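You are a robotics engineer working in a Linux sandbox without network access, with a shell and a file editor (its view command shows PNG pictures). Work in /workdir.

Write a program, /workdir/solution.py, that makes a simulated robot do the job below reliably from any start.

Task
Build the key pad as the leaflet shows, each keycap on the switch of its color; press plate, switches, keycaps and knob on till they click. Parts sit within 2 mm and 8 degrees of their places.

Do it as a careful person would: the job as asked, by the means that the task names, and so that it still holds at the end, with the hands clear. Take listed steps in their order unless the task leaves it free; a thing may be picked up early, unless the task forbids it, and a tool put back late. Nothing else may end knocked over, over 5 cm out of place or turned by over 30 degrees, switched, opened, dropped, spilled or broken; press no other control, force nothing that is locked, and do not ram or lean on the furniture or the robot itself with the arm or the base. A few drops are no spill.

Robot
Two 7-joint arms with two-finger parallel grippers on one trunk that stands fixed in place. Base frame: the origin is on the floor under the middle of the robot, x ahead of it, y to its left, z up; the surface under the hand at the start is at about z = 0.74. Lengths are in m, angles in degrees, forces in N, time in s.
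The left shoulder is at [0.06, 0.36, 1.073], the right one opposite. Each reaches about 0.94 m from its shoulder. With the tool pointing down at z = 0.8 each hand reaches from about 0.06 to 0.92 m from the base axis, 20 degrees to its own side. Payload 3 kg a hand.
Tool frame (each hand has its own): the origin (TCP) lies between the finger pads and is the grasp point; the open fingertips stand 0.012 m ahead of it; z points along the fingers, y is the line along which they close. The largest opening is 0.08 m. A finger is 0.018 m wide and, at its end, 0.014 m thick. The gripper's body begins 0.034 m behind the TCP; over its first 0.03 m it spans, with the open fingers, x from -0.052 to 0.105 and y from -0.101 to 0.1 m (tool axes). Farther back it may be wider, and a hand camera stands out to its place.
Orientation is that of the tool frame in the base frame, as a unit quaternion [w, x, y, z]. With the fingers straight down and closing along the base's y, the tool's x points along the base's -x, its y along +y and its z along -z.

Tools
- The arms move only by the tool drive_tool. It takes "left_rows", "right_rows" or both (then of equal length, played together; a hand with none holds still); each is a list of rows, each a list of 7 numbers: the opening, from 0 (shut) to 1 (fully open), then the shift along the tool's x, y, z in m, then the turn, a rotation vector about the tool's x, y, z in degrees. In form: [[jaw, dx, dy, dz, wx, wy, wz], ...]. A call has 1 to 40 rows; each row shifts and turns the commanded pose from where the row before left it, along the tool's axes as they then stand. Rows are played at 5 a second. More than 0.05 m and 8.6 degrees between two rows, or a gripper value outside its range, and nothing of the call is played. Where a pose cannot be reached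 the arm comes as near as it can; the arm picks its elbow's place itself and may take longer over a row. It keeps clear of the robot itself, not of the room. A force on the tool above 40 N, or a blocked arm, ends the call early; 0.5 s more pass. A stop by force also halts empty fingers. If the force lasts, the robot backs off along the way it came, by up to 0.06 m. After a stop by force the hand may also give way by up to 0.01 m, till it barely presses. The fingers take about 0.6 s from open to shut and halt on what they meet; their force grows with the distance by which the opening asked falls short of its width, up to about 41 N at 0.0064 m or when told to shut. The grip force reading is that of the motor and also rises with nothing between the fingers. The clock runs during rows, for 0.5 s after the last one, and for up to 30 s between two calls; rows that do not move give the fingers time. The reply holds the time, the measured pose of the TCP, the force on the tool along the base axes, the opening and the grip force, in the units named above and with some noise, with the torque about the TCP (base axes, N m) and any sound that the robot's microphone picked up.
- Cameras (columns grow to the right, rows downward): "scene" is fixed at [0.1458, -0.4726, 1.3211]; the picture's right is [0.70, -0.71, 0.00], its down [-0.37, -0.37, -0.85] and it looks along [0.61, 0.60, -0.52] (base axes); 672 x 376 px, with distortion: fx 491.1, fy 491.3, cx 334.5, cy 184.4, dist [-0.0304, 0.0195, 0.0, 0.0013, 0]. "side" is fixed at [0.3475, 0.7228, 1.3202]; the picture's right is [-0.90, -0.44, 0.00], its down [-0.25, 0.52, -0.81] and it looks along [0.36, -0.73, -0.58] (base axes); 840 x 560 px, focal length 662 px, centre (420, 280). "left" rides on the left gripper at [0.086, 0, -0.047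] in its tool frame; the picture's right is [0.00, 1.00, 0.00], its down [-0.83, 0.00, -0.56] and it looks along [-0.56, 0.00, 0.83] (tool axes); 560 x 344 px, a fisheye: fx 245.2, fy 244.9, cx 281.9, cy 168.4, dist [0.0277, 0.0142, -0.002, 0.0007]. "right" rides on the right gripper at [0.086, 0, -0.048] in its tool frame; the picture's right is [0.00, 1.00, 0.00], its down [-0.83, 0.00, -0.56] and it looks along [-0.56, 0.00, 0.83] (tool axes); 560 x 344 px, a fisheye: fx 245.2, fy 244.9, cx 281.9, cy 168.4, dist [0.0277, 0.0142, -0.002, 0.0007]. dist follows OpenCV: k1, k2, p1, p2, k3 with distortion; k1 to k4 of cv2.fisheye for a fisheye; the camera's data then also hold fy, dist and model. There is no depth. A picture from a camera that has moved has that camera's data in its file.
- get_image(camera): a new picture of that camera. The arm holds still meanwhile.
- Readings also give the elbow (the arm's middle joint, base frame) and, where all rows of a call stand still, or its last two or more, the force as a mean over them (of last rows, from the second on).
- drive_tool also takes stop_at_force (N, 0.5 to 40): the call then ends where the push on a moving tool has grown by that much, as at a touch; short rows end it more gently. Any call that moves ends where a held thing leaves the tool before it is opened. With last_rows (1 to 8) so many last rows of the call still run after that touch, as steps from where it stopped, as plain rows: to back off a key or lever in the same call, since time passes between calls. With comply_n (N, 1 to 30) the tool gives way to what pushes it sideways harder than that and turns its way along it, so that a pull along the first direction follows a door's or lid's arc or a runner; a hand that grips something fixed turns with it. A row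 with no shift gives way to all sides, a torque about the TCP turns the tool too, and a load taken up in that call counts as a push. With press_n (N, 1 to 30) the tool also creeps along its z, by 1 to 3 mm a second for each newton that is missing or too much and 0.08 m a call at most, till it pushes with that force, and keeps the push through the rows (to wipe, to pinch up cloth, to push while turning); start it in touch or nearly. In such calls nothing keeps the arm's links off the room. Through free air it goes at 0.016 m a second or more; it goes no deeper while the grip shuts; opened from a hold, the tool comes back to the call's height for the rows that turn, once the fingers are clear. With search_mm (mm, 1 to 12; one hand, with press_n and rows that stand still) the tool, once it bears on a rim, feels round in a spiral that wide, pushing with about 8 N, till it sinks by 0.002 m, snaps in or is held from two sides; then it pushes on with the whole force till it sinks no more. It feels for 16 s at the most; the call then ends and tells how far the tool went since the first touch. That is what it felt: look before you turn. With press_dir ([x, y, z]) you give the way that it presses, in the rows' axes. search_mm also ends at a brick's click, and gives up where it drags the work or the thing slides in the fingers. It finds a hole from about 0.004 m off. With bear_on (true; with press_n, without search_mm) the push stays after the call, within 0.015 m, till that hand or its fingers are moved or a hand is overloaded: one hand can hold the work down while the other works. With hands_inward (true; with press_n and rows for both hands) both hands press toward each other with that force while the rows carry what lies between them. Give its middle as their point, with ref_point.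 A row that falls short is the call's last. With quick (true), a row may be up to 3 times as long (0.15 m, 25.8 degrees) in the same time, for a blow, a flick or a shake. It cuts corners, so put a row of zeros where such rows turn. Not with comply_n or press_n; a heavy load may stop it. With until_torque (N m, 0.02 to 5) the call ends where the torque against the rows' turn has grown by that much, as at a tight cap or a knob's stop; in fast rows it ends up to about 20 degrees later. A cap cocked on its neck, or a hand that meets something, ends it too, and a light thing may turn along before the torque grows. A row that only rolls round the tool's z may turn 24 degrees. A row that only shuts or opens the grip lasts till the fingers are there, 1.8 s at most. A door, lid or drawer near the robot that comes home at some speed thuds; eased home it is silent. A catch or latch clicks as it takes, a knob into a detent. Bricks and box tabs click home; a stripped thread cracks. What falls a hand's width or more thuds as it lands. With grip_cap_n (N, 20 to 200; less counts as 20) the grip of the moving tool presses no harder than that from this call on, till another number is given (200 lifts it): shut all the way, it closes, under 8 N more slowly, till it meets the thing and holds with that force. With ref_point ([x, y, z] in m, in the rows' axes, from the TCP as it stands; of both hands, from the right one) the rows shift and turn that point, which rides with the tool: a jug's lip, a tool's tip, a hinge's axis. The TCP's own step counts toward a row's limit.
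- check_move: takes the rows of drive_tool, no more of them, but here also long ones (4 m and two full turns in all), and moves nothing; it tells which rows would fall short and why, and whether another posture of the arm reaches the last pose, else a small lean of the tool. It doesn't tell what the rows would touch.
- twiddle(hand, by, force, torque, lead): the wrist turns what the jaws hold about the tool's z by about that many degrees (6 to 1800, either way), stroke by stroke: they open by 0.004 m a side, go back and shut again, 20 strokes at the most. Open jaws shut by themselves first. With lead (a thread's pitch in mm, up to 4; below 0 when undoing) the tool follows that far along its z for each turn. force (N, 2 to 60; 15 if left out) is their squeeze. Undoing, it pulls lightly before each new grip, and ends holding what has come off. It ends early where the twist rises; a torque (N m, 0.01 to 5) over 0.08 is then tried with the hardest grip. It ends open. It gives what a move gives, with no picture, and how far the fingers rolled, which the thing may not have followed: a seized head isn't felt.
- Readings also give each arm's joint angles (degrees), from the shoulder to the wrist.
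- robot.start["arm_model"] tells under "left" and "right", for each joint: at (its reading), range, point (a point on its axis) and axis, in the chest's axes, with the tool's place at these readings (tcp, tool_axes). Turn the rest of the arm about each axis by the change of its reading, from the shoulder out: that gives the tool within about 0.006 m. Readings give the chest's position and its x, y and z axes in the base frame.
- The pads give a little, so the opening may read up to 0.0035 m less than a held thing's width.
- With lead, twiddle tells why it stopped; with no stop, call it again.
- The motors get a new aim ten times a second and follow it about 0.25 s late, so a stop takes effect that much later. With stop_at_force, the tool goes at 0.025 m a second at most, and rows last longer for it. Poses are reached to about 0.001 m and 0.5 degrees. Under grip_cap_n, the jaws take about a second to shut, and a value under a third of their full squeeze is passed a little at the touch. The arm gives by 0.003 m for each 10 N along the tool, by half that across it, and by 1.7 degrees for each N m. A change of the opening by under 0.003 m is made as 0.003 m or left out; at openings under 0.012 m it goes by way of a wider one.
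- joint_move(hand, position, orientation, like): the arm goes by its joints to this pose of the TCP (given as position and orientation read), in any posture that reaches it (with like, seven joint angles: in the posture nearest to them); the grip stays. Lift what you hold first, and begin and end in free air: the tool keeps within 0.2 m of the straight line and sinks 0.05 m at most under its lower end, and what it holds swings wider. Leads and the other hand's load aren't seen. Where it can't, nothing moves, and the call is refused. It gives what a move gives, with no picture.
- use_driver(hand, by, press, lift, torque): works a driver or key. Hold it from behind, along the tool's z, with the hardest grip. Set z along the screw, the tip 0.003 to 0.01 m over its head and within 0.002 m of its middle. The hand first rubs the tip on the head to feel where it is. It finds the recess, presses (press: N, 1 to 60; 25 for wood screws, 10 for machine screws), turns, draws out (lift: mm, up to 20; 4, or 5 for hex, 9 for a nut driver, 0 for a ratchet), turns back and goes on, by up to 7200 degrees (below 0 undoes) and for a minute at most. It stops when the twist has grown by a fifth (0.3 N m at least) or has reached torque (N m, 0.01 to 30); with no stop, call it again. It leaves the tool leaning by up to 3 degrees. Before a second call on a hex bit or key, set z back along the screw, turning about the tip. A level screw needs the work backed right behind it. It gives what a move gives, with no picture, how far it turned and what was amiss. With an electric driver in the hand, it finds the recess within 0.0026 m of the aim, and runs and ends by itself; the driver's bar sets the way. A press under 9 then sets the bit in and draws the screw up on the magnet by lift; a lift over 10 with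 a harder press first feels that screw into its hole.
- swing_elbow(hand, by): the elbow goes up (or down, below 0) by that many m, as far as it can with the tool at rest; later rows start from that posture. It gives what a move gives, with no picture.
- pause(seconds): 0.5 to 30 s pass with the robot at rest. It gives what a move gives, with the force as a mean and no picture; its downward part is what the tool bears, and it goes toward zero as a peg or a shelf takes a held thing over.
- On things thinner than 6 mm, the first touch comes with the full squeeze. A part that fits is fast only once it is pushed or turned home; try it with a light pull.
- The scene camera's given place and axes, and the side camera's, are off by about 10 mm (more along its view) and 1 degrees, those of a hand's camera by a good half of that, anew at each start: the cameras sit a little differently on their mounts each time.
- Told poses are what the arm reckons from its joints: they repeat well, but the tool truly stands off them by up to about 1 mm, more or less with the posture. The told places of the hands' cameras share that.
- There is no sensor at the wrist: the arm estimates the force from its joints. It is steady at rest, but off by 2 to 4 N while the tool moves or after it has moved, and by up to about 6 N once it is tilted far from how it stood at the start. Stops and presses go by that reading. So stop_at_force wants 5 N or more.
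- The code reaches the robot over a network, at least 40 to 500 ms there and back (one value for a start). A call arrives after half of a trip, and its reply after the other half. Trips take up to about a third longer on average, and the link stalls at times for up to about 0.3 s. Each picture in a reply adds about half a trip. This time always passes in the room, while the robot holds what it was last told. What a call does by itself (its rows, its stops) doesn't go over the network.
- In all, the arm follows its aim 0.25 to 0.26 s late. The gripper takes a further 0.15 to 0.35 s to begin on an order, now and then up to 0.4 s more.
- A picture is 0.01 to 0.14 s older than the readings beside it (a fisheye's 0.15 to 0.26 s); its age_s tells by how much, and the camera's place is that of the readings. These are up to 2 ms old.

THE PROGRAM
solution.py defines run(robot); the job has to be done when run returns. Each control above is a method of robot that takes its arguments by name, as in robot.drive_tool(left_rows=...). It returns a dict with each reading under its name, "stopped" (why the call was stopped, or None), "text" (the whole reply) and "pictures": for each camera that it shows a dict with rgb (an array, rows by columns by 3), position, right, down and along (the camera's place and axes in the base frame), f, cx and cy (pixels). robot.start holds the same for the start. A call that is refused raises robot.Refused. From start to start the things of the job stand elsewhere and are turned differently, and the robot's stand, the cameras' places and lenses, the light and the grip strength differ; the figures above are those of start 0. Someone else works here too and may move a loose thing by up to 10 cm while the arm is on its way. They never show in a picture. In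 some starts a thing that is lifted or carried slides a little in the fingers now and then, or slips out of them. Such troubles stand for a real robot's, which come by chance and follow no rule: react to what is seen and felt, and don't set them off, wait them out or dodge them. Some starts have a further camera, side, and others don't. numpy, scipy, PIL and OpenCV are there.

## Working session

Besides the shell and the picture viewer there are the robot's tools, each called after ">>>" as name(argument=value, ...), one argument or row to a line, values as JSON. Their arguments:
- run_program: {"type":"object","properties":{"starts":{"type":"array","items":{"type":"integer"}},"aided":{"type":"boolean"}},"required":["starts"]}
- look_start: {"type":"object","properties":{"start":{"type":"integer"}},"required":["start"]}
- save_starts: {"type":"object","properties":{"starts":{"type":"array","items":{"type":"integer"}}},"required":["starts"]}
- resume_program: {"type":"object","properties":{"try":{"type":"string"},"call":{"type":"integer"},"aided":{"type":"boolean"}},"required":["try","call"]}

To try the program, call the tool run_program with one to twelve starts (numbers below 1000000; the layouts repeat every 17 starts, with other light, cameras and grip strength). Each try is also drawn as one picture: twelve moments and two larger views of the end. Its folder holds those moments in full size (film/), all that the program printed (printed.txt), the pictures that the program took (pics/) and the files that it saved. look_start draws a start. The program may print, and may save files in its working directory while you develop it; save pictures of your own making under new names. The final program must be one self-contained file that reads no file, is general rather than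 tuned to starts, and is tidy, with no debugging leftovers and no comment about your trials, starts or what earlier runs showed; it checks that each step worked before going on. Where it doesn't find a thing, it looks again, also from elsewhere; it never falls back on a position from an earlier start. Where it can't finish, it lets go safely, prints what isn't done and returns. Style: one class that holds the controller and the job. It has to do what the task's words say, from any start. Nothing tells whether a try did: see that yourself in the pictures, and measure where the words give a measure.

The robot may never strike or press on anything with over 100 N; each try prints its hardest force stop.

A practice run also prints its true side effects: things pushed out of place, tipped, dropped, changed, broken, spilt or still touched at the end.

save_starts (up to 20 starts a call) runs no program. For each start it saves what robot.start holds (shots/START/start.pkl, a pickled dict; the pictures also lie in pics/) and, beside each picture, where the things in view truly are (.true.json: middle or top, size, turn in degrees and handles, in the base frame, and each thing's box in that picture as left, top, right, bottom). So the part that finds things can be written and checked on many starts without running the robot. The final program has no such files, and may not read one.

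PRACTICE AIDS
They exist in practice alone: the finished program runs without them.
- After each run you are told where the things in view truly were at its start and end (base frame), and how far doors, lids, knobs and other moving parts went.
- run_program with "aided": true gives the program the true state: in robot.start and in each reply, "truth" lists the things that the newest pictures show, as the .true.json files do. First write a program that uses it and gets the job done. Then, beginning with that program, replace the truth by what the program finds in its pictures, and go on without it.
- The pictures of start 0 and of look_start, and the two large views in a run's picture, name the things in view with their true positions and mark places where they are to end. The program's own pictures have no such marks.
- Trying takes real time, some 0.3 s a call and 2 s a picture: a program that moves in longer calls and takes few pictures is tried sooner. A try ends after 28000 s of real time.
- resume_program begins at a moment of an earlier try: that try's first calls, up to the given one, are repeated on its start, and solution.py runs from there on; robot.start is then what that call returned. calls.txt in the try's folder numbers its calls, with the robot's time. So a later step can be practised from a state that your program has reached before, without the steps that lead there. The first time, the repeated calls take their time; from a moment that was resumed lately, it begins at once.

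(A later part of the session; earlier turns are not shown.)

View /workdir/v/a.png

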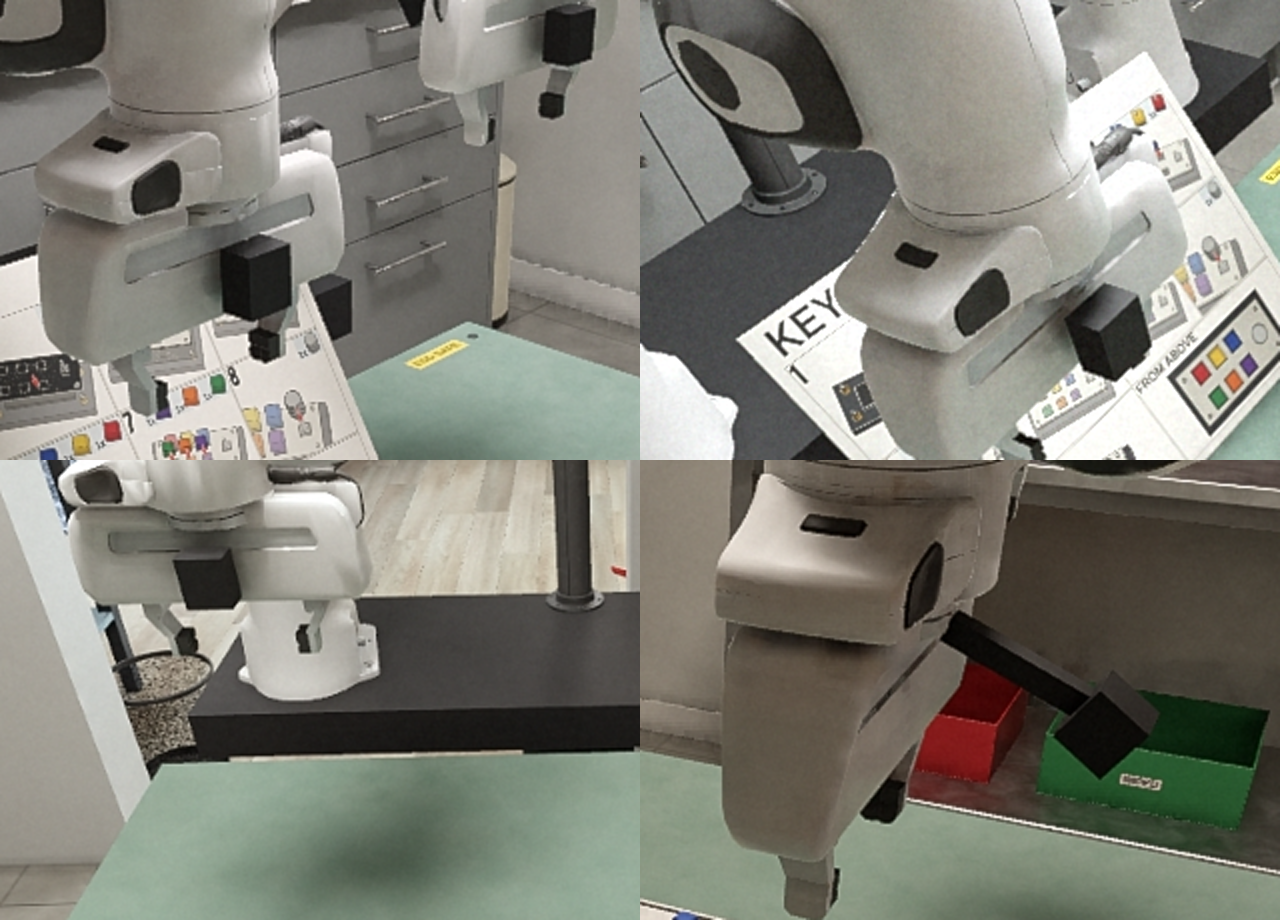

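```bash
mkdir -p /workdir/dev; cd /workdir; cat > dev/xlib.py <<'E'
import numpy as np, pickle, time
from scipy.spatial.transform import Rotation as Rot
DOWN=np.array([[-1.,0,0],[0,1,0],[0,0,-1]])
def Rz(d): return Rot.from_euler('z',d,degrees=True).as_matrix()
def Ry(d): return Rot.from_euler('y',d,degrees=True).as_matrix()
def Rx(d): return Rot.from_euler('x',d,degrees=True).as_matrix()
def tool(yaw,ty=0,tx=0): return Rz(yaw)@DOWN@Ry(ty)@Rx(tx)
class X:
    def __init__(s,robot):
        s.r=robot; s.last=robot.start; s.jaw={'left':1.,'right':1.}; s.log=[]
        s.cmd={h:s.pose(h) for h in s.jaw}
        s.truth={t['name']:t for t in robot.start.get('truth',[])}
    def pose(s,h):
        q=s.last[h+'_orientation']
        return np.array(s.last[h+'_position'],float),Rot.from_quat([q[1],q[2],q[3],q[0]]).as_matrix()
    def note(s,r):
        s.last=r
        for t in r.get('truth',[]) or []: s.truth[t['name']]=t
        return r
    def go(s,h,p,R=None,jaw=None,step=0.03,still=1,base='cmd',**kw):
        p0,R0=s.cmd[h] if base=='cmd' else s.pose(h)
        p=np.array(p,float)
        if R is None: R=R0
        if jaw is not None: s.jaw[h]=jaw
        w=Rot.from_matrix(R0.T@R).as_rotvec()
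        n=max(1,int(np.ceil(max(np.linalg.norm(p-p0)/step,np.degrees(np.linalg.norm(w))/8))))
        rows=[];Rc=R0
        for i in range(n):
            rows.append([s.jaw[h],*map(float,Rc.T@(p-p0)/n),*map(float,np.degrees(w)/n)])
            Rc=Rc@Rot.from_rotvec(w/n).as_matrix()
        rows+=[[s.jaw[h],0,0,0,0,0,0]]*still
        for i in range(0,len(rows),40):
            t=time.time()
            r=s.note(s.r.drive_tool(**{h+'_rows':rows[i:i+40]},**kw))
        s.cmd[h]=(p,R)
        pm,Rm=s.pose(h)
        print('go',h,np.round(p,4),'err',np.round((pm-p)*1000,1),np.round(np.degrees(Rot.from_matrix(Rm@R.T).as_rotvec()),2),'F',r[h+'_ft_force'],'w',r[h+'_gripper_width'],r[h+'_gripper_force'],'t',r['t'],r['stopped'],list(r.get('pictures',{})),'q',r[h+'_joint angles'])
        if r['stopped']: s.cmd[h]=s.pose(h)
        return r
    def look(s,h,tag=''):
        r=s.note(s.r.get_image(camera=h))
        s.log.append((tag,h,r))
        return r
    def save(s,n='log.pkl'):
        pickle.dump(s.log,open(n,'wb'))
E
cat > dev/x1.py <<'E'
def run(robot):
    x=X(robot)
    print([k for k in robot.start],dir(robot))
    h='left'
    def view(name,hh,yaw,ty=0,off=None):
        c=np.array(x.truth[name]['centre']); c[2]=x.truth[name]['foot_top_z'][1]
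        R=tool(yaw,ty)
        # the thing near the optical axis, TCP hh above it
        o=(0.086-(hh+0.047)*0.5) if off is None else off
        p=c+np.array([0,0,hh])-Rz(yaw)@np.array([-o,0,0])
        r=x.go(h,p,R,still=2)
        r=x.look(h,name)
        return r
    r=view('pad base',0.10,0); print(r['text'])
    print(x.go(h,x.cmd[h][0])['text'])
    for yaw in (0,45,90,-45,-90): view('pad base',0.03,yaw)
    view('pad base',0.03,0,off=0.0)
    for name in ('pad circuit board','switch plate'):
        view(name,0.08,0)
        for yaw in (0,60,-90): view(name,0.03,yaw)
        view(name,0.03,0,off=0.0)
    x.go(h,[0.5,0.4,1.05],tool(0))
    h='right'
    for name in ('green switch','yellow keycap','volume knob'):
        view(name,0.08,0)
        for yaw in (0,50,-50): view(name,0.016,yaw)
        view(name,0.016,0,off=0.0)
    x.save()
E
cat dev/xlib.py dev/x1.py > solution.py
```

```text
(no output)
```

>>> run_program(
  starts=[3],
  aided=true,
)

```text
start 3: the program ran to its end; ended at 103 s after 66 calls; force stops 0; side effects: none; picture: runs/003_start3/film.png
truly, at the start (base frame, m): pad base middle [0.72, 0.118, 0.754], turned -87.0 degrees; pad circuit board middle [0.746, 0.308, 0.768], turned -92.0 degrees; switch plate middle [0.651, 0.312, 0.757], turned -92.0 degrees; red switch middle [0.607, -0.064, 0.752], turned 87.0 degrees; yellow switch middle [0.615, -0.125, 0.752], turned -90.0 degrees; blue switch middle [0.658, -0.161, 0.752], turned -8.0 degrees; green switch middle [0.646, -0.045, 0.752], turned -38.0 degrees; orange switch middle [0.684, 0.009, 0.748], turned 90.0 degrees; purple switch middle [0.615, -0.081, 0.752], turned -90.0 degrees; red keycap middle [0.608, -0.156, 0.749], turned -7.0 degrees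; yellow keycap middle [0.685, -0.082, 0.749], turned 14.0 degrees; blue keycap middle [0.739, -0.026, 0.749], turned 11.0 degrees; green keycap middle [0.722, -0.096, 0.749], turned 85.0 degrees; orange keycap middle [0.677, -0.126, 0.749], turned -29.0 degrees; purple keycap middle [0.68, -0.045, 0.749], turned -165.0 degrees; volume knob middle [0.733, -0.162, 0.752], turned 115.0 degrees
truly, at the end (base frame, m): pad base middle [0.627, 0.096, 0.754], turned -87.0 degrees; pad circuit board middle [0.746, 0.308, 0.768], turned -92.0 degrees; switch plate middle [0.651, 0.312, 0.757], turned -92.0 degrees; red switch middle [0.607, -0.064, 0.752], turned 87.0 degrees; yellow switch middle [0.615, -0.125, 0.752], turned -90.0 degrees; blue switch middle [0.658, -0.161, 0.752], turned -8.0 degrees; green switch middle [0.646, -0.045, 0.752], turned -38.0 degrees; orange switch middle [0.684, 0.009, 0.748], turned 90.0 degrees; purple switch middle [0.615, -0.081, 0.752], turned -90.0 degrees; red keycap middle [0.608, -0.156, 0.749], turned -7.0 degrees; yellow keycap middle [0.685, -0.082, 0.749], turned 14.0 degrees; blue keycap middle [0.739, -0.026, 0.749], turned 11.0 degrees; green keycap middle [0.722, -0.096, 0.749], turned 85.0 degrees; orange keycap middle [0.677, -0.126, 0.749], turned -29.0 degrees; purple keycap middle [0.68, -0.045, 0.749], turned -165.0 degrees; volume knob middle [0.733, -0.162, 0.752], turned 115.0 degrees
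, 56.6, -6.1]
go right [ 0.6685 -0.045   0.839 ] err [ 0.4  0.1 -0.7] [0. 0. 0.] F [1.2, -1.7, 0.4] w 0.0801 0.1 t 62.5 None [] q [19.9, 40.9, 8.5, 94.5, -7.9, 45.2, 31.9]
go right [ 0.7005 -0.045   0.775 ] err [ 0.5 -0.5 -0.4] [0.   0.   0.11] F [0.7, 0.2, 1.0] w 0.0801 0.0 t 64.6 None [] q [20.2, 52.5, 7.4, 83.8, -8.4, 44.2, 30.6]
go right [ 0.681  -0.0033  0.775 ] err [ 0.9  0.1 -0.5] [-0.16 -0.2  -0.2 ] F [-0.5, -0.8, 0.6] w 0.0801 0.1 t 67.4 None [] q [17.1, 54.4, 16.1, 82.4, -18.7, 45.8, -10.0]
go right [ 0.681  -0.0867  0.775 ] err [ 0.6 -0.3 -0.4] [-0.05 -0.1  -0.05] F [1.0, 1.3, -0.6] w 0.0801 0.1 t 71.4 None [] q [26.4, 46.7, -3.0, 94.7, 3.3, 38.5, 71.8]
go right [ 0.646 -0.045  0.775] err [ 0.6 -0.1 -0.4] [-0.23  0.    0.  ] F [1.1, -0.7, 1.0] w 0.0801 0.0 t 74.2 None [] q [22.2, 45.1, 6.5, 98.1, -7.8, 37.4, 33.1]
go right [ 0.7075 -0.082   0.834 ] err [ 0.5 -0.7 -0.2] [-0.11  0.   -0.11] F [1.5, -0.9, 1.3] w 0.0801 0.0 t 76.5 None [] q [17.7, 44.5, 6.6, 88.6, -6.5, 47.4, 26.9]
go right [ 0.7395 -0.082   0.77  ] err [ 1.1 -0.8 -0.4] [-0.11  0.   -0.11] F [-0.4, 0.0, 0.6] w 0.0801 0.1 t 78.5 None [] q [17.9, 56.9, 5.8, 76.1, -6.8, 47.4, 25.7]
go right [ 0.72   -0.0403  0.77  ] err [ 1. -0.  0.] [ 0.1  -0.21 -0.2 ] F [1.4, -0.1, 0.2] w 0.0801 0.2 t 81.4 None [] q [13.8, 57.9, 16.1, 76.3, -18.4, 48.1, -14.9]
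go right [ 0.72   -0.1237  0.77  ] err [0.2 0.1 0. ] [ 0.    0.   -0.31] F [1.1, -0.8, 0.1] w 0.0801 0.1 t 85.4 None [] q [22.1, 50.7, -2.9, 87.7, 3.2, 41.7, 68.2]
go right [ 0.685 -0.082  0.77 ] err [ 0.9 -0.2 -0.4] [-0.11  0.23 -0.23] F [1.2, -0.9, 0.5] w 0.0801 0.0 t 88.2 None [] q [18.1, 48.5, 6.6, 92.4, -7.8, 39.8, 28.6]
go right [ 0.7555 -0.162   0.841 ] err [ 1.  -0.7 -0.3] [-0.11  0.23 -0.23] F [0.6, -0.2, 1.0] w 0.0801 0.0 t 90.6 None [] q [10.8, 47.3, 6.5, 82.3, -6.1, 51.0, 19.3]
go right [ 0.7875 -0.162   0.777 ] err [ 0.7 -0.2 -0.4] [-0.11  0.23 -0.23] F [0.0, 0.3, 0.9] w 0.0801 0.0 t 92.7 None [] q [11.4, 60.4, 5.7, 68.1, -6.3, 51.9, 18.3]
go right [ 0.768  -0.1203  0.777 ] err [ 0.9 -0.2 -0.4] [-0.15  0.06 -0.31] F [0.8, -0.8, -0.1] w 0.0801 0.0 t 95.5 None [] q [8.8, 59.9, 14.1, 70.8, -15.8, 51.3, -23.7]
go right [ 0.768  -0.2037  0.777 ] err [ 0.8 -0.4 -0.2] [ 0.1  -0.05 -0.16] F [0.9, 0.1, 0.1] w 0.0801 0.1 t 99.5 None [] q [14.7, 54.1, -2.9, 80.1, 3.3, 45.8, 60.8]
go right [ 0.733 -0.162  0.777] err [ 0.6  0.1 -0.3] [ 0.    0.   -0.23] F [1.3, -1.3, 0.3] w 0.0801 0.1 t 102.6 None [] q [11.0, 50.3, 6.3, 87.7, -7.2, 42.4, 20.6]
```

```bash
cd /workdir; ls runs/003_start3 runs/003_start3/pics | head -80; cut -c1-260 runs/003_start3/printed.txt | head -70; head -20 runs/003_start3/calls.txt
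```

```text
runs/003_start3:
calls.txt
film
film.png
log.pkl
pics
printed.txt
solution.py

runs/003_start3/pics:
000_left.json
000_left.png
000_right.json
000_right.png
000_scene.json
000_scene.png
000_side.json
000_side.png
002_left.json
002_left.png
006_left.json
006_left.png
008_left.json
008_left.png
011_left.json
011_left.png
013_left.json
013_left.png
016_left.json
016_left.png
019_left.json
019_left.png
021_left.json
021_left.png
024_left.json
024_left.png
026_left.json
026_left.png
029_left.json
029_left.png
031_left.json
031_left.png
034_left.json
034_left.png
036_left.json
036_left.png
038_left.json
038_left.png
042_left.json
042_left.png
044_left.json
044_left.png
048_right.json
048_right.png
051_right.json
051_right.png
053_right.json
053_right.png
056_right.json
056_right.png
058_right.json
058_right.png
061_right.json
061_right.png
063_right.json
063_right.png
065_right.json
065_right.png
068_right.json
068_right.png
071_right.json
071_right.png
073_right.json
073_right.png
075_right.json
075_right.png
078_right.json
078_right.png
080_right.json
080_right.png
['stopped', 'text', 't', 'left_position', 'left_orientation', 'left_ft_force', 'left_ft_torque', 'left_gripper_width', 'left_gripper_force', 'left_joint angles', 'left_elbow', 'right_position', 'right_orientation', 'right_ft_force', 'right_ft_torque', 'right_g
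go left [0.7325 0.118  0.869 ] err [ 0.  -0.6  0. ] [0.   0.   0.11] F [-0.7, 0.7, -0.9] w 0.0801 0.1 t 3.1 None [] q [14.3, 42.8, 6.9, 85.7, -6.0, 51.8, 23.2]
taken
go left [0.7325 0.118  0.869 ] err [ 0.3 -0.6  0. ] [0.   0.   0.11] F [-1.4, 0.5, -1.8] w 0.0801 0.0 t 4.5 None [] q [14.3, 42.9, 6.9, 85.6, -6.0, 51.8, 23.2]
t: 4.5
left_position: [0.7328, 0.1174, 0.869]
left_orientation: [0.0, -0.001, 1.0, 0.0]
left_ft_force: [-1.4, 0.5, -1.8]
left_mean force: [-1.29, 0.6, -1.75]
left_ft_torque: [-0.03, -0.15, -0.1]
left_gripper_width: 0.0801
left_gripper_force: 0.0
left_joint angles: [14.3, 42.9, 6.9, 85.6, -6.0, 51.8, 23.2]
left_elbow: [0.3239, 0.2818, 1.2492]
right_position: [0.576, -0.239, 1.0437]
right_orientation: [0.0, -0.001, 1.0, 0.0]
right_ft_force: [0.1, -0.7, -0.4]
right_mean force: [0.19, -0.67, -0.44]
right_ft_torque: [0.03, 0.03, -0.01]
right_gripper_width: 0.0801
right_gripper_force: 0.2
right_joint angles: [6.7, -1.3, 6.5, 124.4, 0.2, 56.9, 13.0]
right_elbow: [0.1331, -0.3422, 1.3908]
left joints allow a turn about the tool's z of: [250.0, -120.0]
chest position: [0.0001, -0.0, 1.0729]
chest axes: [[1.0, 0.0, 0.0], [0.0, 1.0, 0.0], [0.0, 0.0, 1.0]]
go left [0.7675 0.118  0.799 ] err [ 0.3 -0.6  0.2] [0.   0.   0.11] F [-0.7, -0.7, -1.0] w 0.0801 0.0 t 6.2 None [] q [14.7, 56.4, 6.0, 72.2, -6.4, 51.7, 22.0]
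go left [0.6606 0.1296 0.799 ] err [ 0.2 -0.2  0.7] [ 0.09 -0.21 -0.23] F [1.3, -0.3, -2.3] w 0.0801 0.0 t 8.9 None [] q [23.2, 38.8, -2.2, 105.1, 2.2, 36.0, 64.4]
go left [0.627  0.1435 0.799 ] err [ 0.2 -0.7  0.6] [-0.24  0.08 -0.08] F [1.7, -0.9, -2.2] w 0.0801 0.1 t 11.5 None [] q [32.0, 34.8, -10.9, 113.5, 12.0, 32.8, 102.9]
go left [0.6606 0.0624 0.799 ] err [ 0.5 -0.6  0.3] [-0.21  0.09  0.23] F [-0.6, 0.4, -0.3] w 0.0801 0.0 t 16.3 None [] q [13.0, 43.9, 14.8, 97.3, -15.4, 40.9, -9.3]
go left [0.627  0.0485 0.799 ] err [ 0.1 -1.4  0.1] [ 0.08 -0.24  0.16] F [1.0, -1.0, -1.6] w 0.0801 0.1 t 19.0 None [] q [7.4, 42.4, 22.9, 103.1, -24.8, 39.4, -45.4]
go left [0.627 0.096 0.799] err [ 0.6 -0.6  0.3] [ 0.   -0.11 -0.11] F [1.5, -0.9, -1.5] w 0.0801 0.1 t 22.8 None [] q [18.1, 36.8, 7.0, 109.3, -7.5, 34.3, 29.7]
go left [0.7685 0.308  0.859 ] err [ 0.3 -0.9  0.8] [ 0.   -0.11 -0.23] F [-1.3, -0.5, -0.5] w 0.0801 0.1 t 26.0 None [] q [0.3, 42.8, 4.9, 87.2, -4.3, 50.2, 6.5]
go left [0.7935 0.308  0.809 ] err [ 0.5 -0.3  0.3] [ 0.   -0.11 -0.23] F [-0.2, 0.4, -0.8] w 0.0801 0.1 t 27.8 None [] q [0.8, 52.5, 4.4, 77.7, -4.6, 49.9, 6.2]
go left [0.7698 0.3491 0.809 ] err [ 0.5 -0.7  0.5] [ 0.26  0.02 -0.25] F [0.3, -0.5, -1.1] w 0.0801 0.0 t 30.9 None [] q [6.9, 48.0, -7.2, 86.3, 7.1, 46.1, 56.9]
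go left [0.746  0.2605 0.809 ] err [0.6 0.  0.3] [-0.    0.16  0.08] F [-0.1, 1.2, -1.8] w 0.0801 0.1 t 36.1 None [] q [-9.3, 47.5, 20.8, 90.7, -21.4, 45.9, -69.5]
go left [0.746 0.308 0.809] err [ 0.3 -0.8  0.9] [ 0.11 -0.11  0.11] F [0.6, -0.8, -1.2] w 0.0801 0.2 t 40.0 None [] q [0.3, 44.1, 4.7, 93.2, -5.0, 42.7, 7.4]
go left [0.6735 0.312  0.839 ] err [ 0.2 -0.6  0.2] [ 0.11 -0.11  0.  ] F [1.0, 0.4, -1.1] w 0.0801 0.1 t 42.0 None [] q [-0.5, 30.5, 5.2, 112.8, -4.5, 36.8, 7.6]
go left [0.6985 0.312  0.789 ] err [ 0.2 -0.7  0.1] [ 0.11 -0.11  0.  ] F [-0.5, -0.6, -0.6] w 0.0801 0.1 t 43.8 None [] q [0.1, 39.7, 4.4, 105.5, -5.1, 34.9, 7.7]
go left [0.6748 0.3531 0.789 ] err [-0.2 -1.1  0.4] [-0.26 -0.02  0.1 ] F [1.6, -1.6, 0.2] w 0.0801 0.1 t 46.9 None [] q [8.1, 36.6, -7.3, 111.7, 8.7, 32.1, 55.0]
go left [0.651  0.2645 0.789 ] err [ 0.5 -0.4  0.5] [ 0.08 -0.24  0.4 ] F [0.6, 2.0, -1.7] w 0.0801 0.0 t 52.1 None [] q [-13.7, 37.3, 22.4, 114.4, -25.4, 32.8, -63.5]
go left [0.651 0.312 0.789] err [ 0.3 -0.9  0.3] [-0.23  0.    0.11] F [-0.1, 0.2, -1.6] w 0.0801 0.0 t 55.9 None [] q [-0.6, 33.9, 5.1, 116.6, -5.3, 29.7, 8.3]
go left [0.5  0.4  1.05] err [ 0.  -0.6 -0.2] [-0.23  0.    0.  ] F [0.3, -1.8, -0.4] w 0.0801 0.1 t 59.4 None [] q [-8.2, -16.8, 3.0, 140.2, 1.3, 56.6, -6.1]
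go right [ 0.6685 -0.045   0.839 ] err [ 0.4  0.1 -0.7] [0. 0. 0.] F [1.2, -1.7, 0.4] w 0.0801 0.1 t 62.5 None [] q [19.9, 40.9, 8.5, 94.5, -7.9, 45.2, 31.9]
go right [ 0.7005 -0.045   0.775 ] err [ 0.5 -0.5 -0.4] [0.   0.   0.11] F [0.7, 0.2, 1.0] w 0.0801 0.0 t 64.6 None [] q [20.2, 52.5, 7.4, 83.8, -8.4, 44.2, 30.6]
go right [ 0.681  -0.0033  0.775 ] err [ 0.9  0.1 -0.5] [-0.16 -0.2  -0.2 ] F [-0.5, -0.8, 0.6] w 0.0801 0.1 t 67.4 None [] q [17.1, 54.4, 16.1, 82.4, -18.7, 45.8, -10.0]
go right [ 0.681  -0.0867  0.775 ] err [ 0.6 -0.3 -0.4] [-0.05 -0.1  -0.05] F [1.0, 1.3, -0.6] w 0.0801 0.1 t 71.4 None [] q [26.4, 46.7, -3.0, 94.7, 3.3, 38.5, 71.8]
go right [ 0.646 -0.045  0.775] err [ 0.6 -0.1 -0.4] [-0.23  0.    0.  ] F [1.1, -0.7, 1.0] w 0.0801 0.0 t 74.2 None [] q [22.2, 45.1, 6.5, 98.1, -7.8, 37.4, 33.1]
go right [ 0.7075 -0.082   0.834 ] err [ 0.5 -0.7 -0.2] [-0.11  0.   -0.11] F [1.5, -0.9, 1.3] w 0.0801 0.0 t 76.5 None [] q [17.7, 44.5, 6.6, 88.6, -6.5, 47.4, 26.9]
go right [ 0.7395 -0.082   0.77  ] err [ 1.1 -0.8 -0.4] [-0.11  0.   -0.11] F [-0.4, 0.0, 0.6] w 0.0801 0.1 t 78.5 None [] q [17.9, 56.9, 5.8, 76.1, -6.8, 47.4, 25.7]
go right [ 0.72   -0.0403  0.77  ] err [ 1. -0.  0.] [ 0.1  -0.21 -0.2 ] F [1.4, -0.1, 0.2] w 0.0801 0.2 t 81.4 None [] q [13.8, 57.9, 16.1, 76.3, -18.4, 48.1, -14.9]
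go right [ 0.72   -0.1237  0.77  ] err [0.2 0.1 0. ] [ 0.    0.   -0.31] F [1.1, -0.8, 0.1] w 0.0801 0.1 t 85.4 None [] q [22.1, 50.7, -2.9, 87.7, 3.2, 41.7, 68.2]
go right [ 0.685 -0.082  0.77 ] err [ 0.9 -0.2 -0.4] [-0.11  0.23 -0.23] F [1.2, -0.9, 0.5] w 0.0801 0.0 t 88.2 None [] q [18.1, 48.5, 6.6, 92.4, -7.8, 39.8, 28.6]
go right [ 0.7555 -0.162   0.841 ] err [ 1.  -0.7 -0.3] [-0.11  0.23 -0.23] F [0.6, -0.2, 1.0] w 0.0801 0.0 t 90.6 None [] q [10.8, 47.3, 6.5, 82.3, -6.1, 51.0, 19.3]
go right [ 0.7875 -0.162   0.777 ] err [ 0.7 -0.2 -0.4] [-0.11  0.23 -0.23] F [0.0, 0.3, 0.9] w 0.0801 0.0 t 92.7 None [] q [11.4, 60.4, 5.7, 68.1, -6.3, 51.9, 18.3]
go right [ 0.768  -0.1203  0.777 ] err [ 0.9 -0.2 -0.4] [-0.15  0.06 -0.31] F [0.8, -0.8, -0.1] w 0.0801 0.0 t 95.5 None [] q [8.8, 59.9, 14.1, 70.8, -15.8, 51.3, -23.7]
go right [ 0.768  -0.2037  0.777 ] err [ 0.8 -0.4 -0.2] [ 0.1  -0.05 -0.16] F [0.9, 0.1, 0.1] w 0.0801 0.1 t 99.5 None [] q [14.7, 54.1, -2.9, 80.1, 3.3, 45.8, 60.8]
go right [ 0.733 -0.162  0.777] err [ 0.6  0.1 -0.3] [ 0.    0.   -0.23] F [1.3, -1.3, 0.3] w 0.0801 0.1 t 102.6 None [] q [11.0, 50.3, 6.3, 87.7, -7.2, 42.4, 20.6]
1 3.1 s drive_tool
2 3.3 s get_image
3 4.5 s drive_tool
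4 6.2 s drive_tool
5 6.5 s get_image
6 8.9 s drive_tool
7 9.1 s get_image
8 11.5 s drive_tool
9 11.7 s get_image
10 16.3 s drive_tool
11 16.6 s get_image
12 19.0 s drive_tool
13 19.2 s get_image
14 22.8 s drive_tool
15 23.0 s get_image
16 26.0 s drive_tool
17 26.2 s get_image
18 27.8 s drive_tool
19 28.0 s get_image
20 30.9 s drive_tool
```

View /workdir/runs/003_start3/film.png

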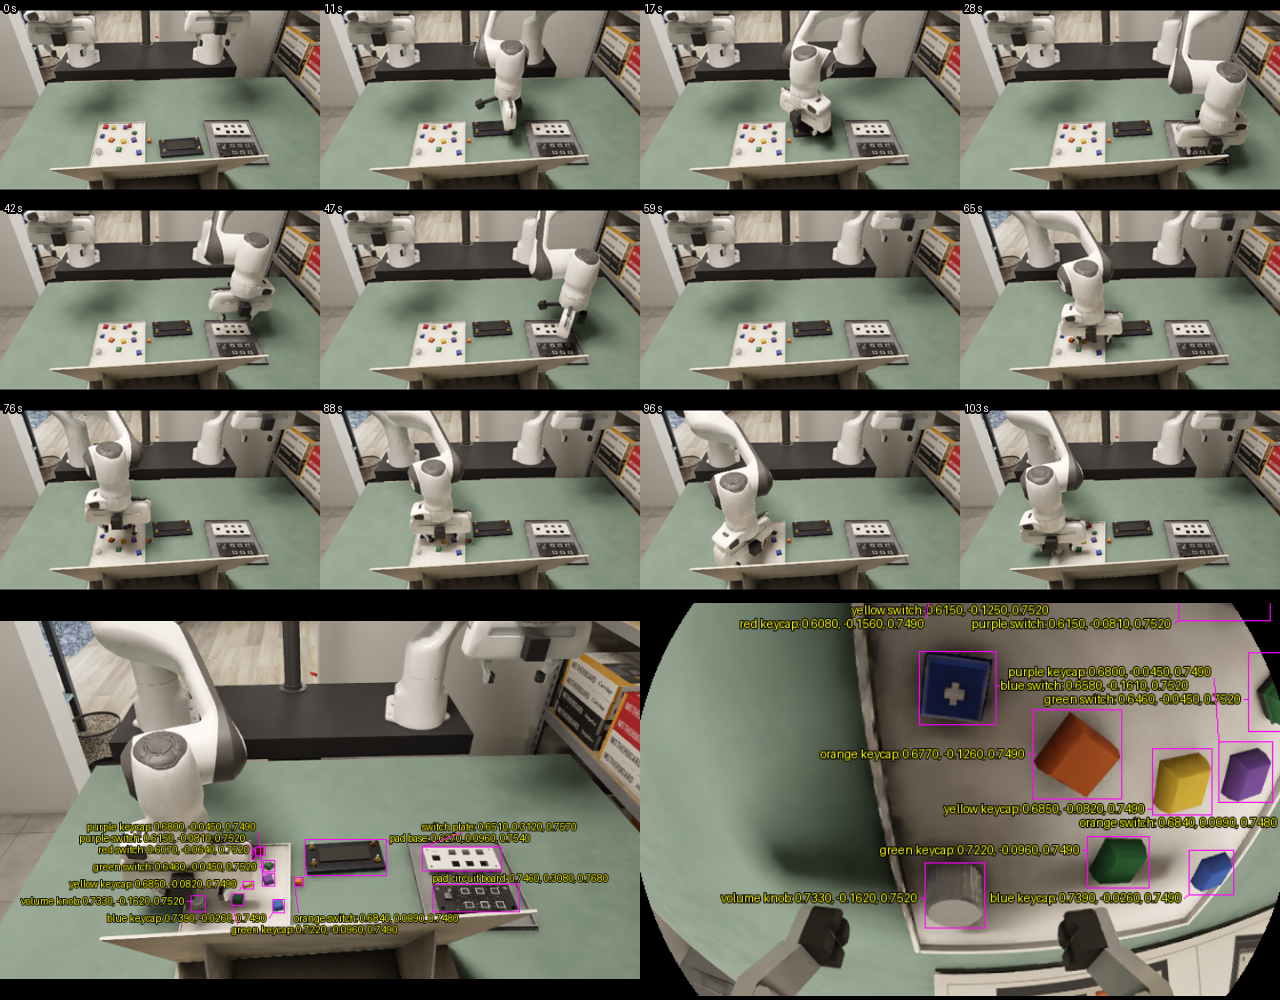

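```bash
cd /workdir; cat > dev/mont.py <<'E'
import sys,pickle,numpy as np,cv2
def mont(ims,cols,out,k=1,labels=None):
    ims=[cv2.resize(np.ascontiguousarray(i),None,fx=k,fy=k,interpolation=cv2.INTER_CUBIC if k>1 else cv2.INTER_AREA) for i in ims]
    H=max(i.shape[0] for i in ims);W=max(i.shape[1] for i in ims)
    o=np.zeros((H*((len(ims)+cols-1)//cols),W*cols,3),np.uint8)
    for j,i in enumerate(ims):
        if i.ndim==2: i=np.dstack([i]*3)
        if labels: cv2.putText(i,str(labels[j]),(3,14),0,0.45,(255,255,0),1,cv2.LINE_AA)
        y,x=j//cols*H,j%cols*W;o[y:y+i.shape[0],x:x+i.shape[1]]=i
    cv2.imwrite(out,o[...,::-1])
if __name__=='__main__':
    L=pickle.load(open(sys.argv[1],'rb'));cols=int(sys.argv[2]);k=float(sys.argv[3]);idx=[int(a) for a in sys.argv[4:]]
    mont([L[i][2]['pictures'][L[i][1]]['rgb'] for i in idx],cols,'/workdir/v/a.png',k,[f'{i} {L[i][0]}' for i in idx])
E
python3 dev/mont.py runs/003_start3/log.pkl 2 1.5 2 4 8 10 13 16; cp v/a.png v/b.png; python3 dev/mont.py runs/003_start3/log.pkl 2 1.5 18 21 23 26 28 29; head -1 runs/003_start3/printed.txt | cut -c 260-
```

```text
gripper_width', 'right_gripper_force', 'right_joint angles', 'right_elbow', 'chest position', 'chest axes', 'truth', 'pictures', 'arm_model'] ['Refused', '__class__', '__delattr__', '__dict__', '__dir__', '__doc__', '__eq__', '__firstlineno__', '__format__', '__ge__', '__getattr__', '__getattribute__', '__getstate__', '__gt__', '__hash__', '__init__', '__init_subclass__', '__le__', '__lt__', '__module__', '__ne__', '__new__', '__reduce__', '__reduce_ex__', '__repr__', '__setattr__', '__sizeof__', '__static_attributes__', '__str__', '__subclasshook__', '__weakref__', '_answer', '_n', 'start']
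```

View /workdir/v/b.png

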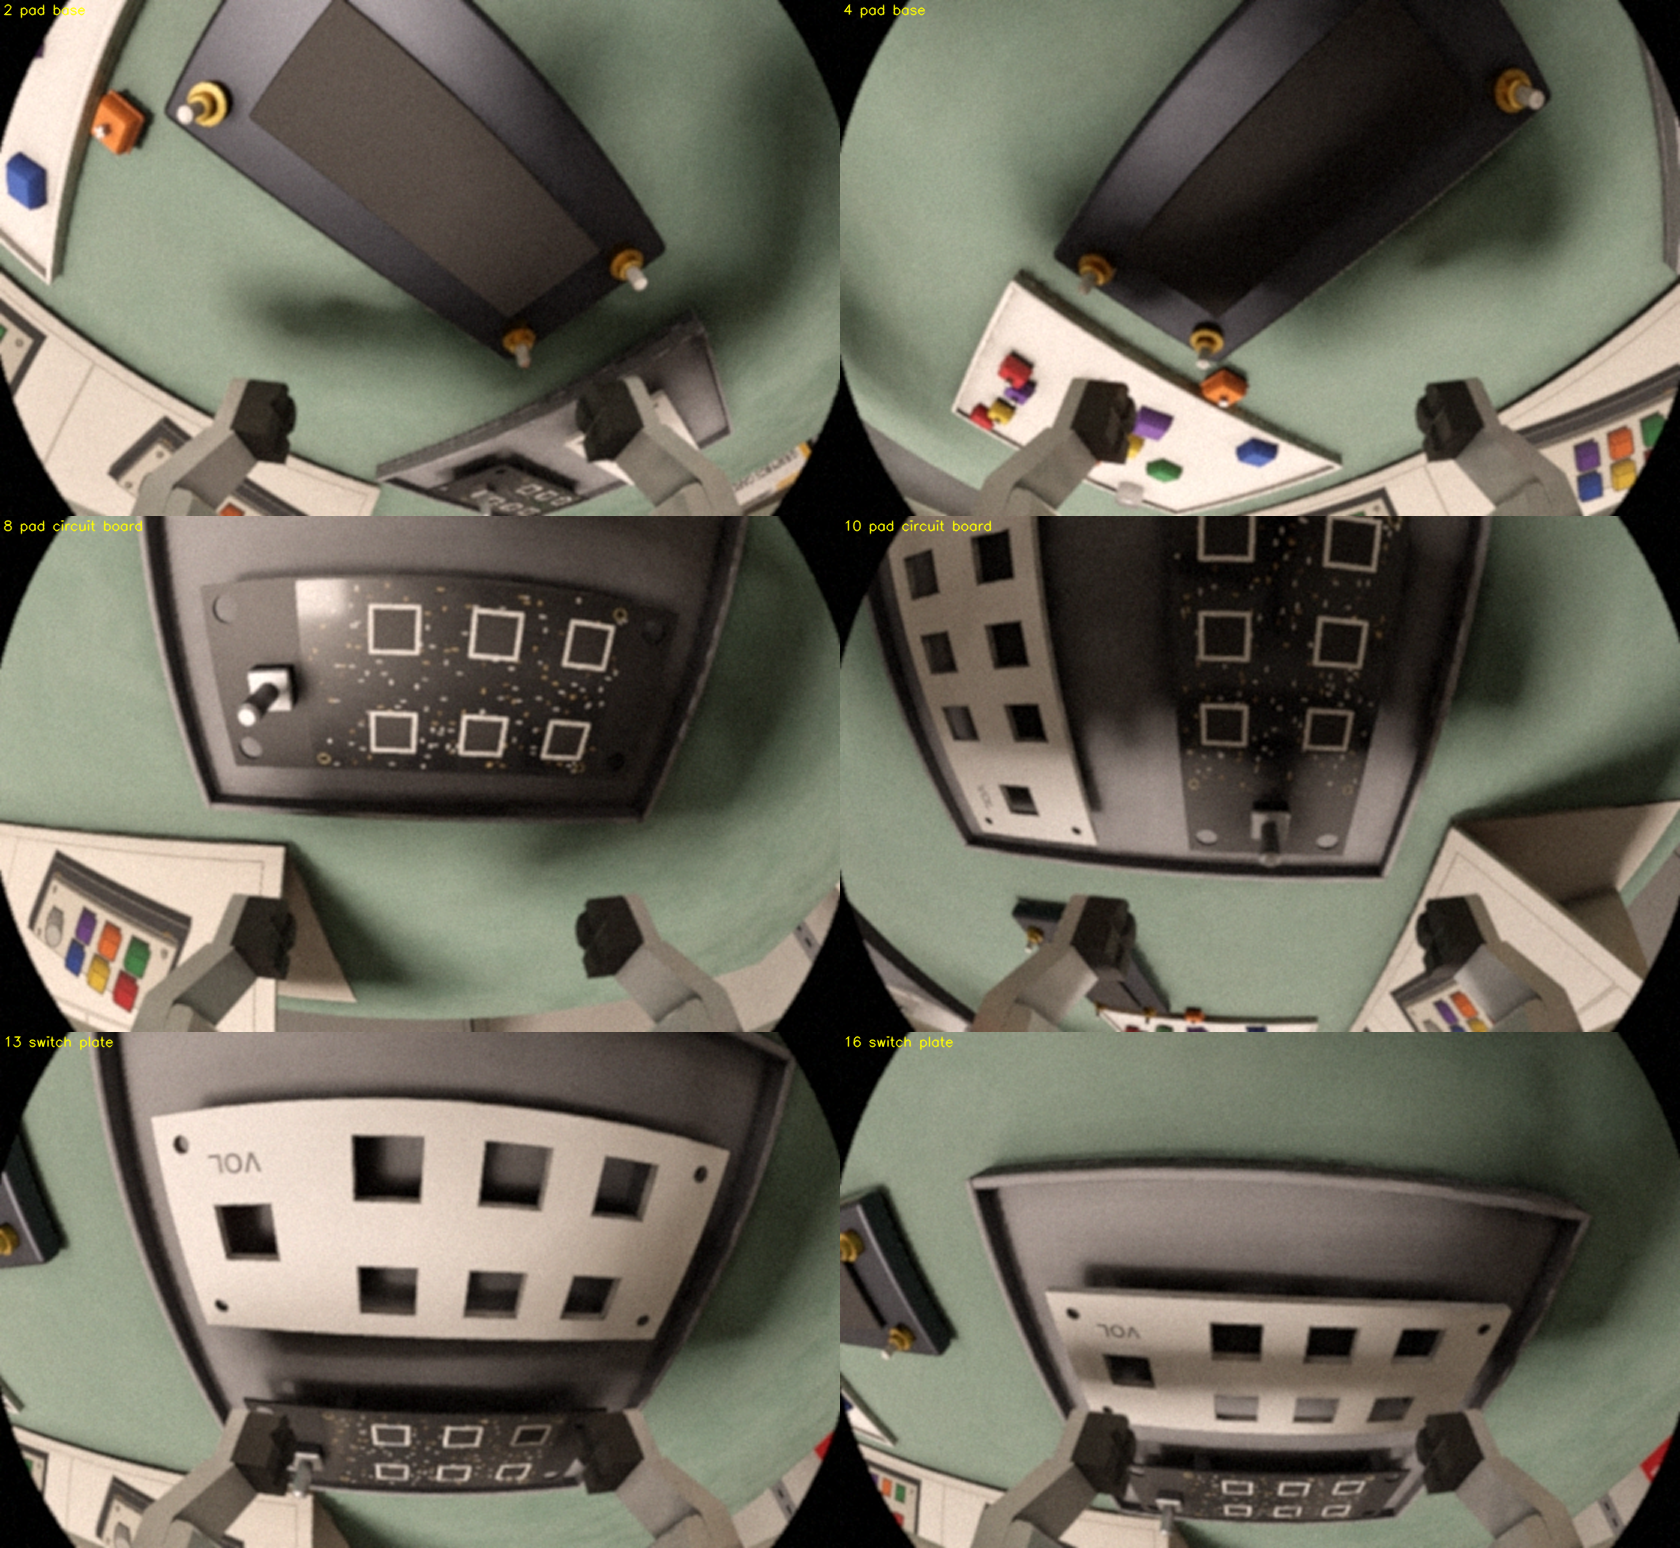

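View /workdir/v/a.png

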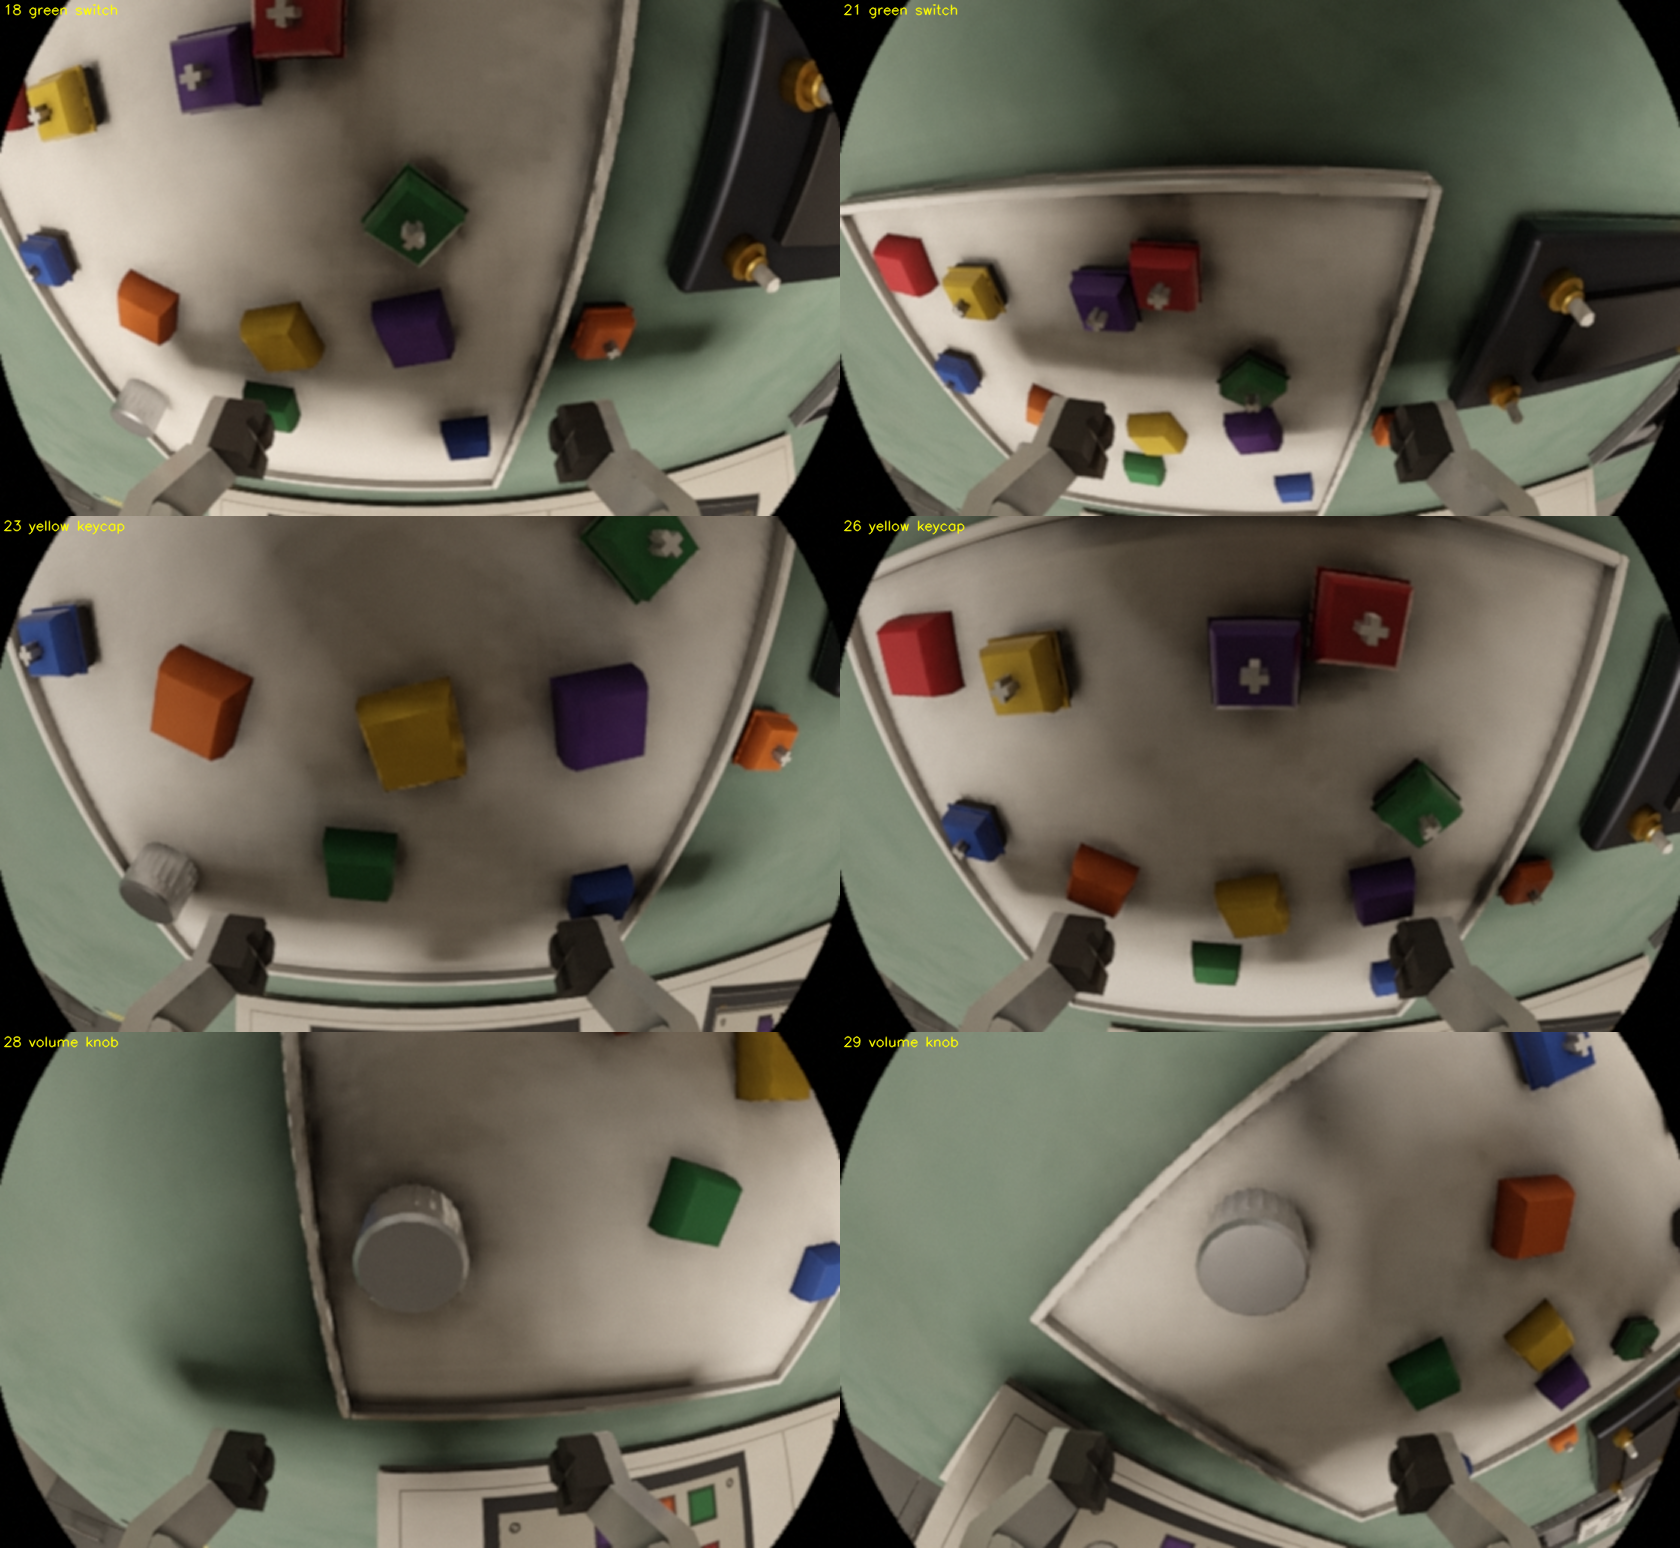

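```bash
cd /workdir
cat > dev/cam.py <<'E'
import numpy as np,cv2,pickle
from scipy.spatial.transform import Rotation as Rot
class Cam:
    def __init__(s,p,d=None):
        s.p=np.array(p['position'],float)
        R=np.array([p['right'],p['down'],p['along']],float).T
        u,_,v=np.linalg.svd(R); s.R=u@v
        s.f=np.array([p['f'],p.get('fy',p['f'])]);s.c=np.array([p['cx'],p['cy']]);s.k=np.array(p.get('dist',[0]*5),float);s.model=p.get('model')
        s.rgb=p['rgb']
        if d is not None:
            s.p=s.p+s.R@d[:3]; s.R=s.R@Rot.from_rotvec(d[3:6]).as_matrix()
            if len(d)>6:
                s.f=s.f*(1+d[6]); s.c=s.c+d[7:9]*100; s.k=s.k+np.array([d[9],0,0,0])
    def proj(s,X):
        Y=(np.asarray(X)-s.p)@s.R
        if s.model=='fisheye':
            r=np.hypot(Y[...,0],Y[...,1])+1e-12;t=np.arctan2(r,Y[...,2]);t2=t*t;k=s.k
            td=t*(1+t2*(k[0]+t2*(k[1]+t2*(k[2]+t2*k[3]))))
            return Y[...,:2]*(td/r)[...,None]*s.f+s.c
        x=Y[...,0]/Y[...,2];y=Y[...,1]/Y[...,2];r2=x*x+y*y;k=s.k
        g=1+r2*(k[0]+r2*(k[1]+r2*k[4]))
        return np.stack([x*g+2*k[2]*x*y+k[3]*(r2+2*x*x),y*g+k[2]*(r2+2*y*y)+2*k[3]*x*y],-1)*s.f+s.c
    def rect(s,o,ex,ey,w,h,res):
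        a,b=np.meshgrid((np.arange(int(w/res))+.5)*res-w/2,(np.arange(int(h/res))+.5)*res-h/2)
        uv=s.proj(np.array(o)+a[...,None]*ex+b[...,None]*ey).astype(np.float32)
        return cv2.remap(s.rgb,uv[...,0],uv[...,1],cv2.INTER_CUBIC)
def Rz(d): return Rot.from_euler('z',d,degrees=True).as_matrix()
E
cat > /tmp/m.py <<'E'
import sys;sys.path.insert(0,'dev')
from cam import *;from mont import mont
L=pickle.load(open('runs/003_start3/log.pkl','rb'))
def grid(im,res):
    im=im.copy();h,w=im.shape[:2]
    for k in range(-10,11):
        x=int(w/2+k*.01/res);y=int(h/2+k*.01/res)
        cv2.line(im,(x,0),(x,12),(0,255,255));cv2.line(im,(0,y),(12,y),(0,255,255))
    return im
ims=[]
for i,c,y in [(13,(.651,.312,.759),-92),(15,(.651,.312,.759),-92),(8,(.746,.308,.758),-92),(9,(.746,.308,.758),-92),(2,(.627,.096,.752),-87),(6,(.627,.096,.752),-87)]:
    C=Cam(L[i][2]['pictures']['left']);R=Rz(y)
    ims.append(grid(C.rect(c,R[:,0],-R[:,1],.16,.09,.0002),.0002))
mont(ims,2,'v/a.png')
E
python3 /tmp/m.py
```

```text
(no output)
```

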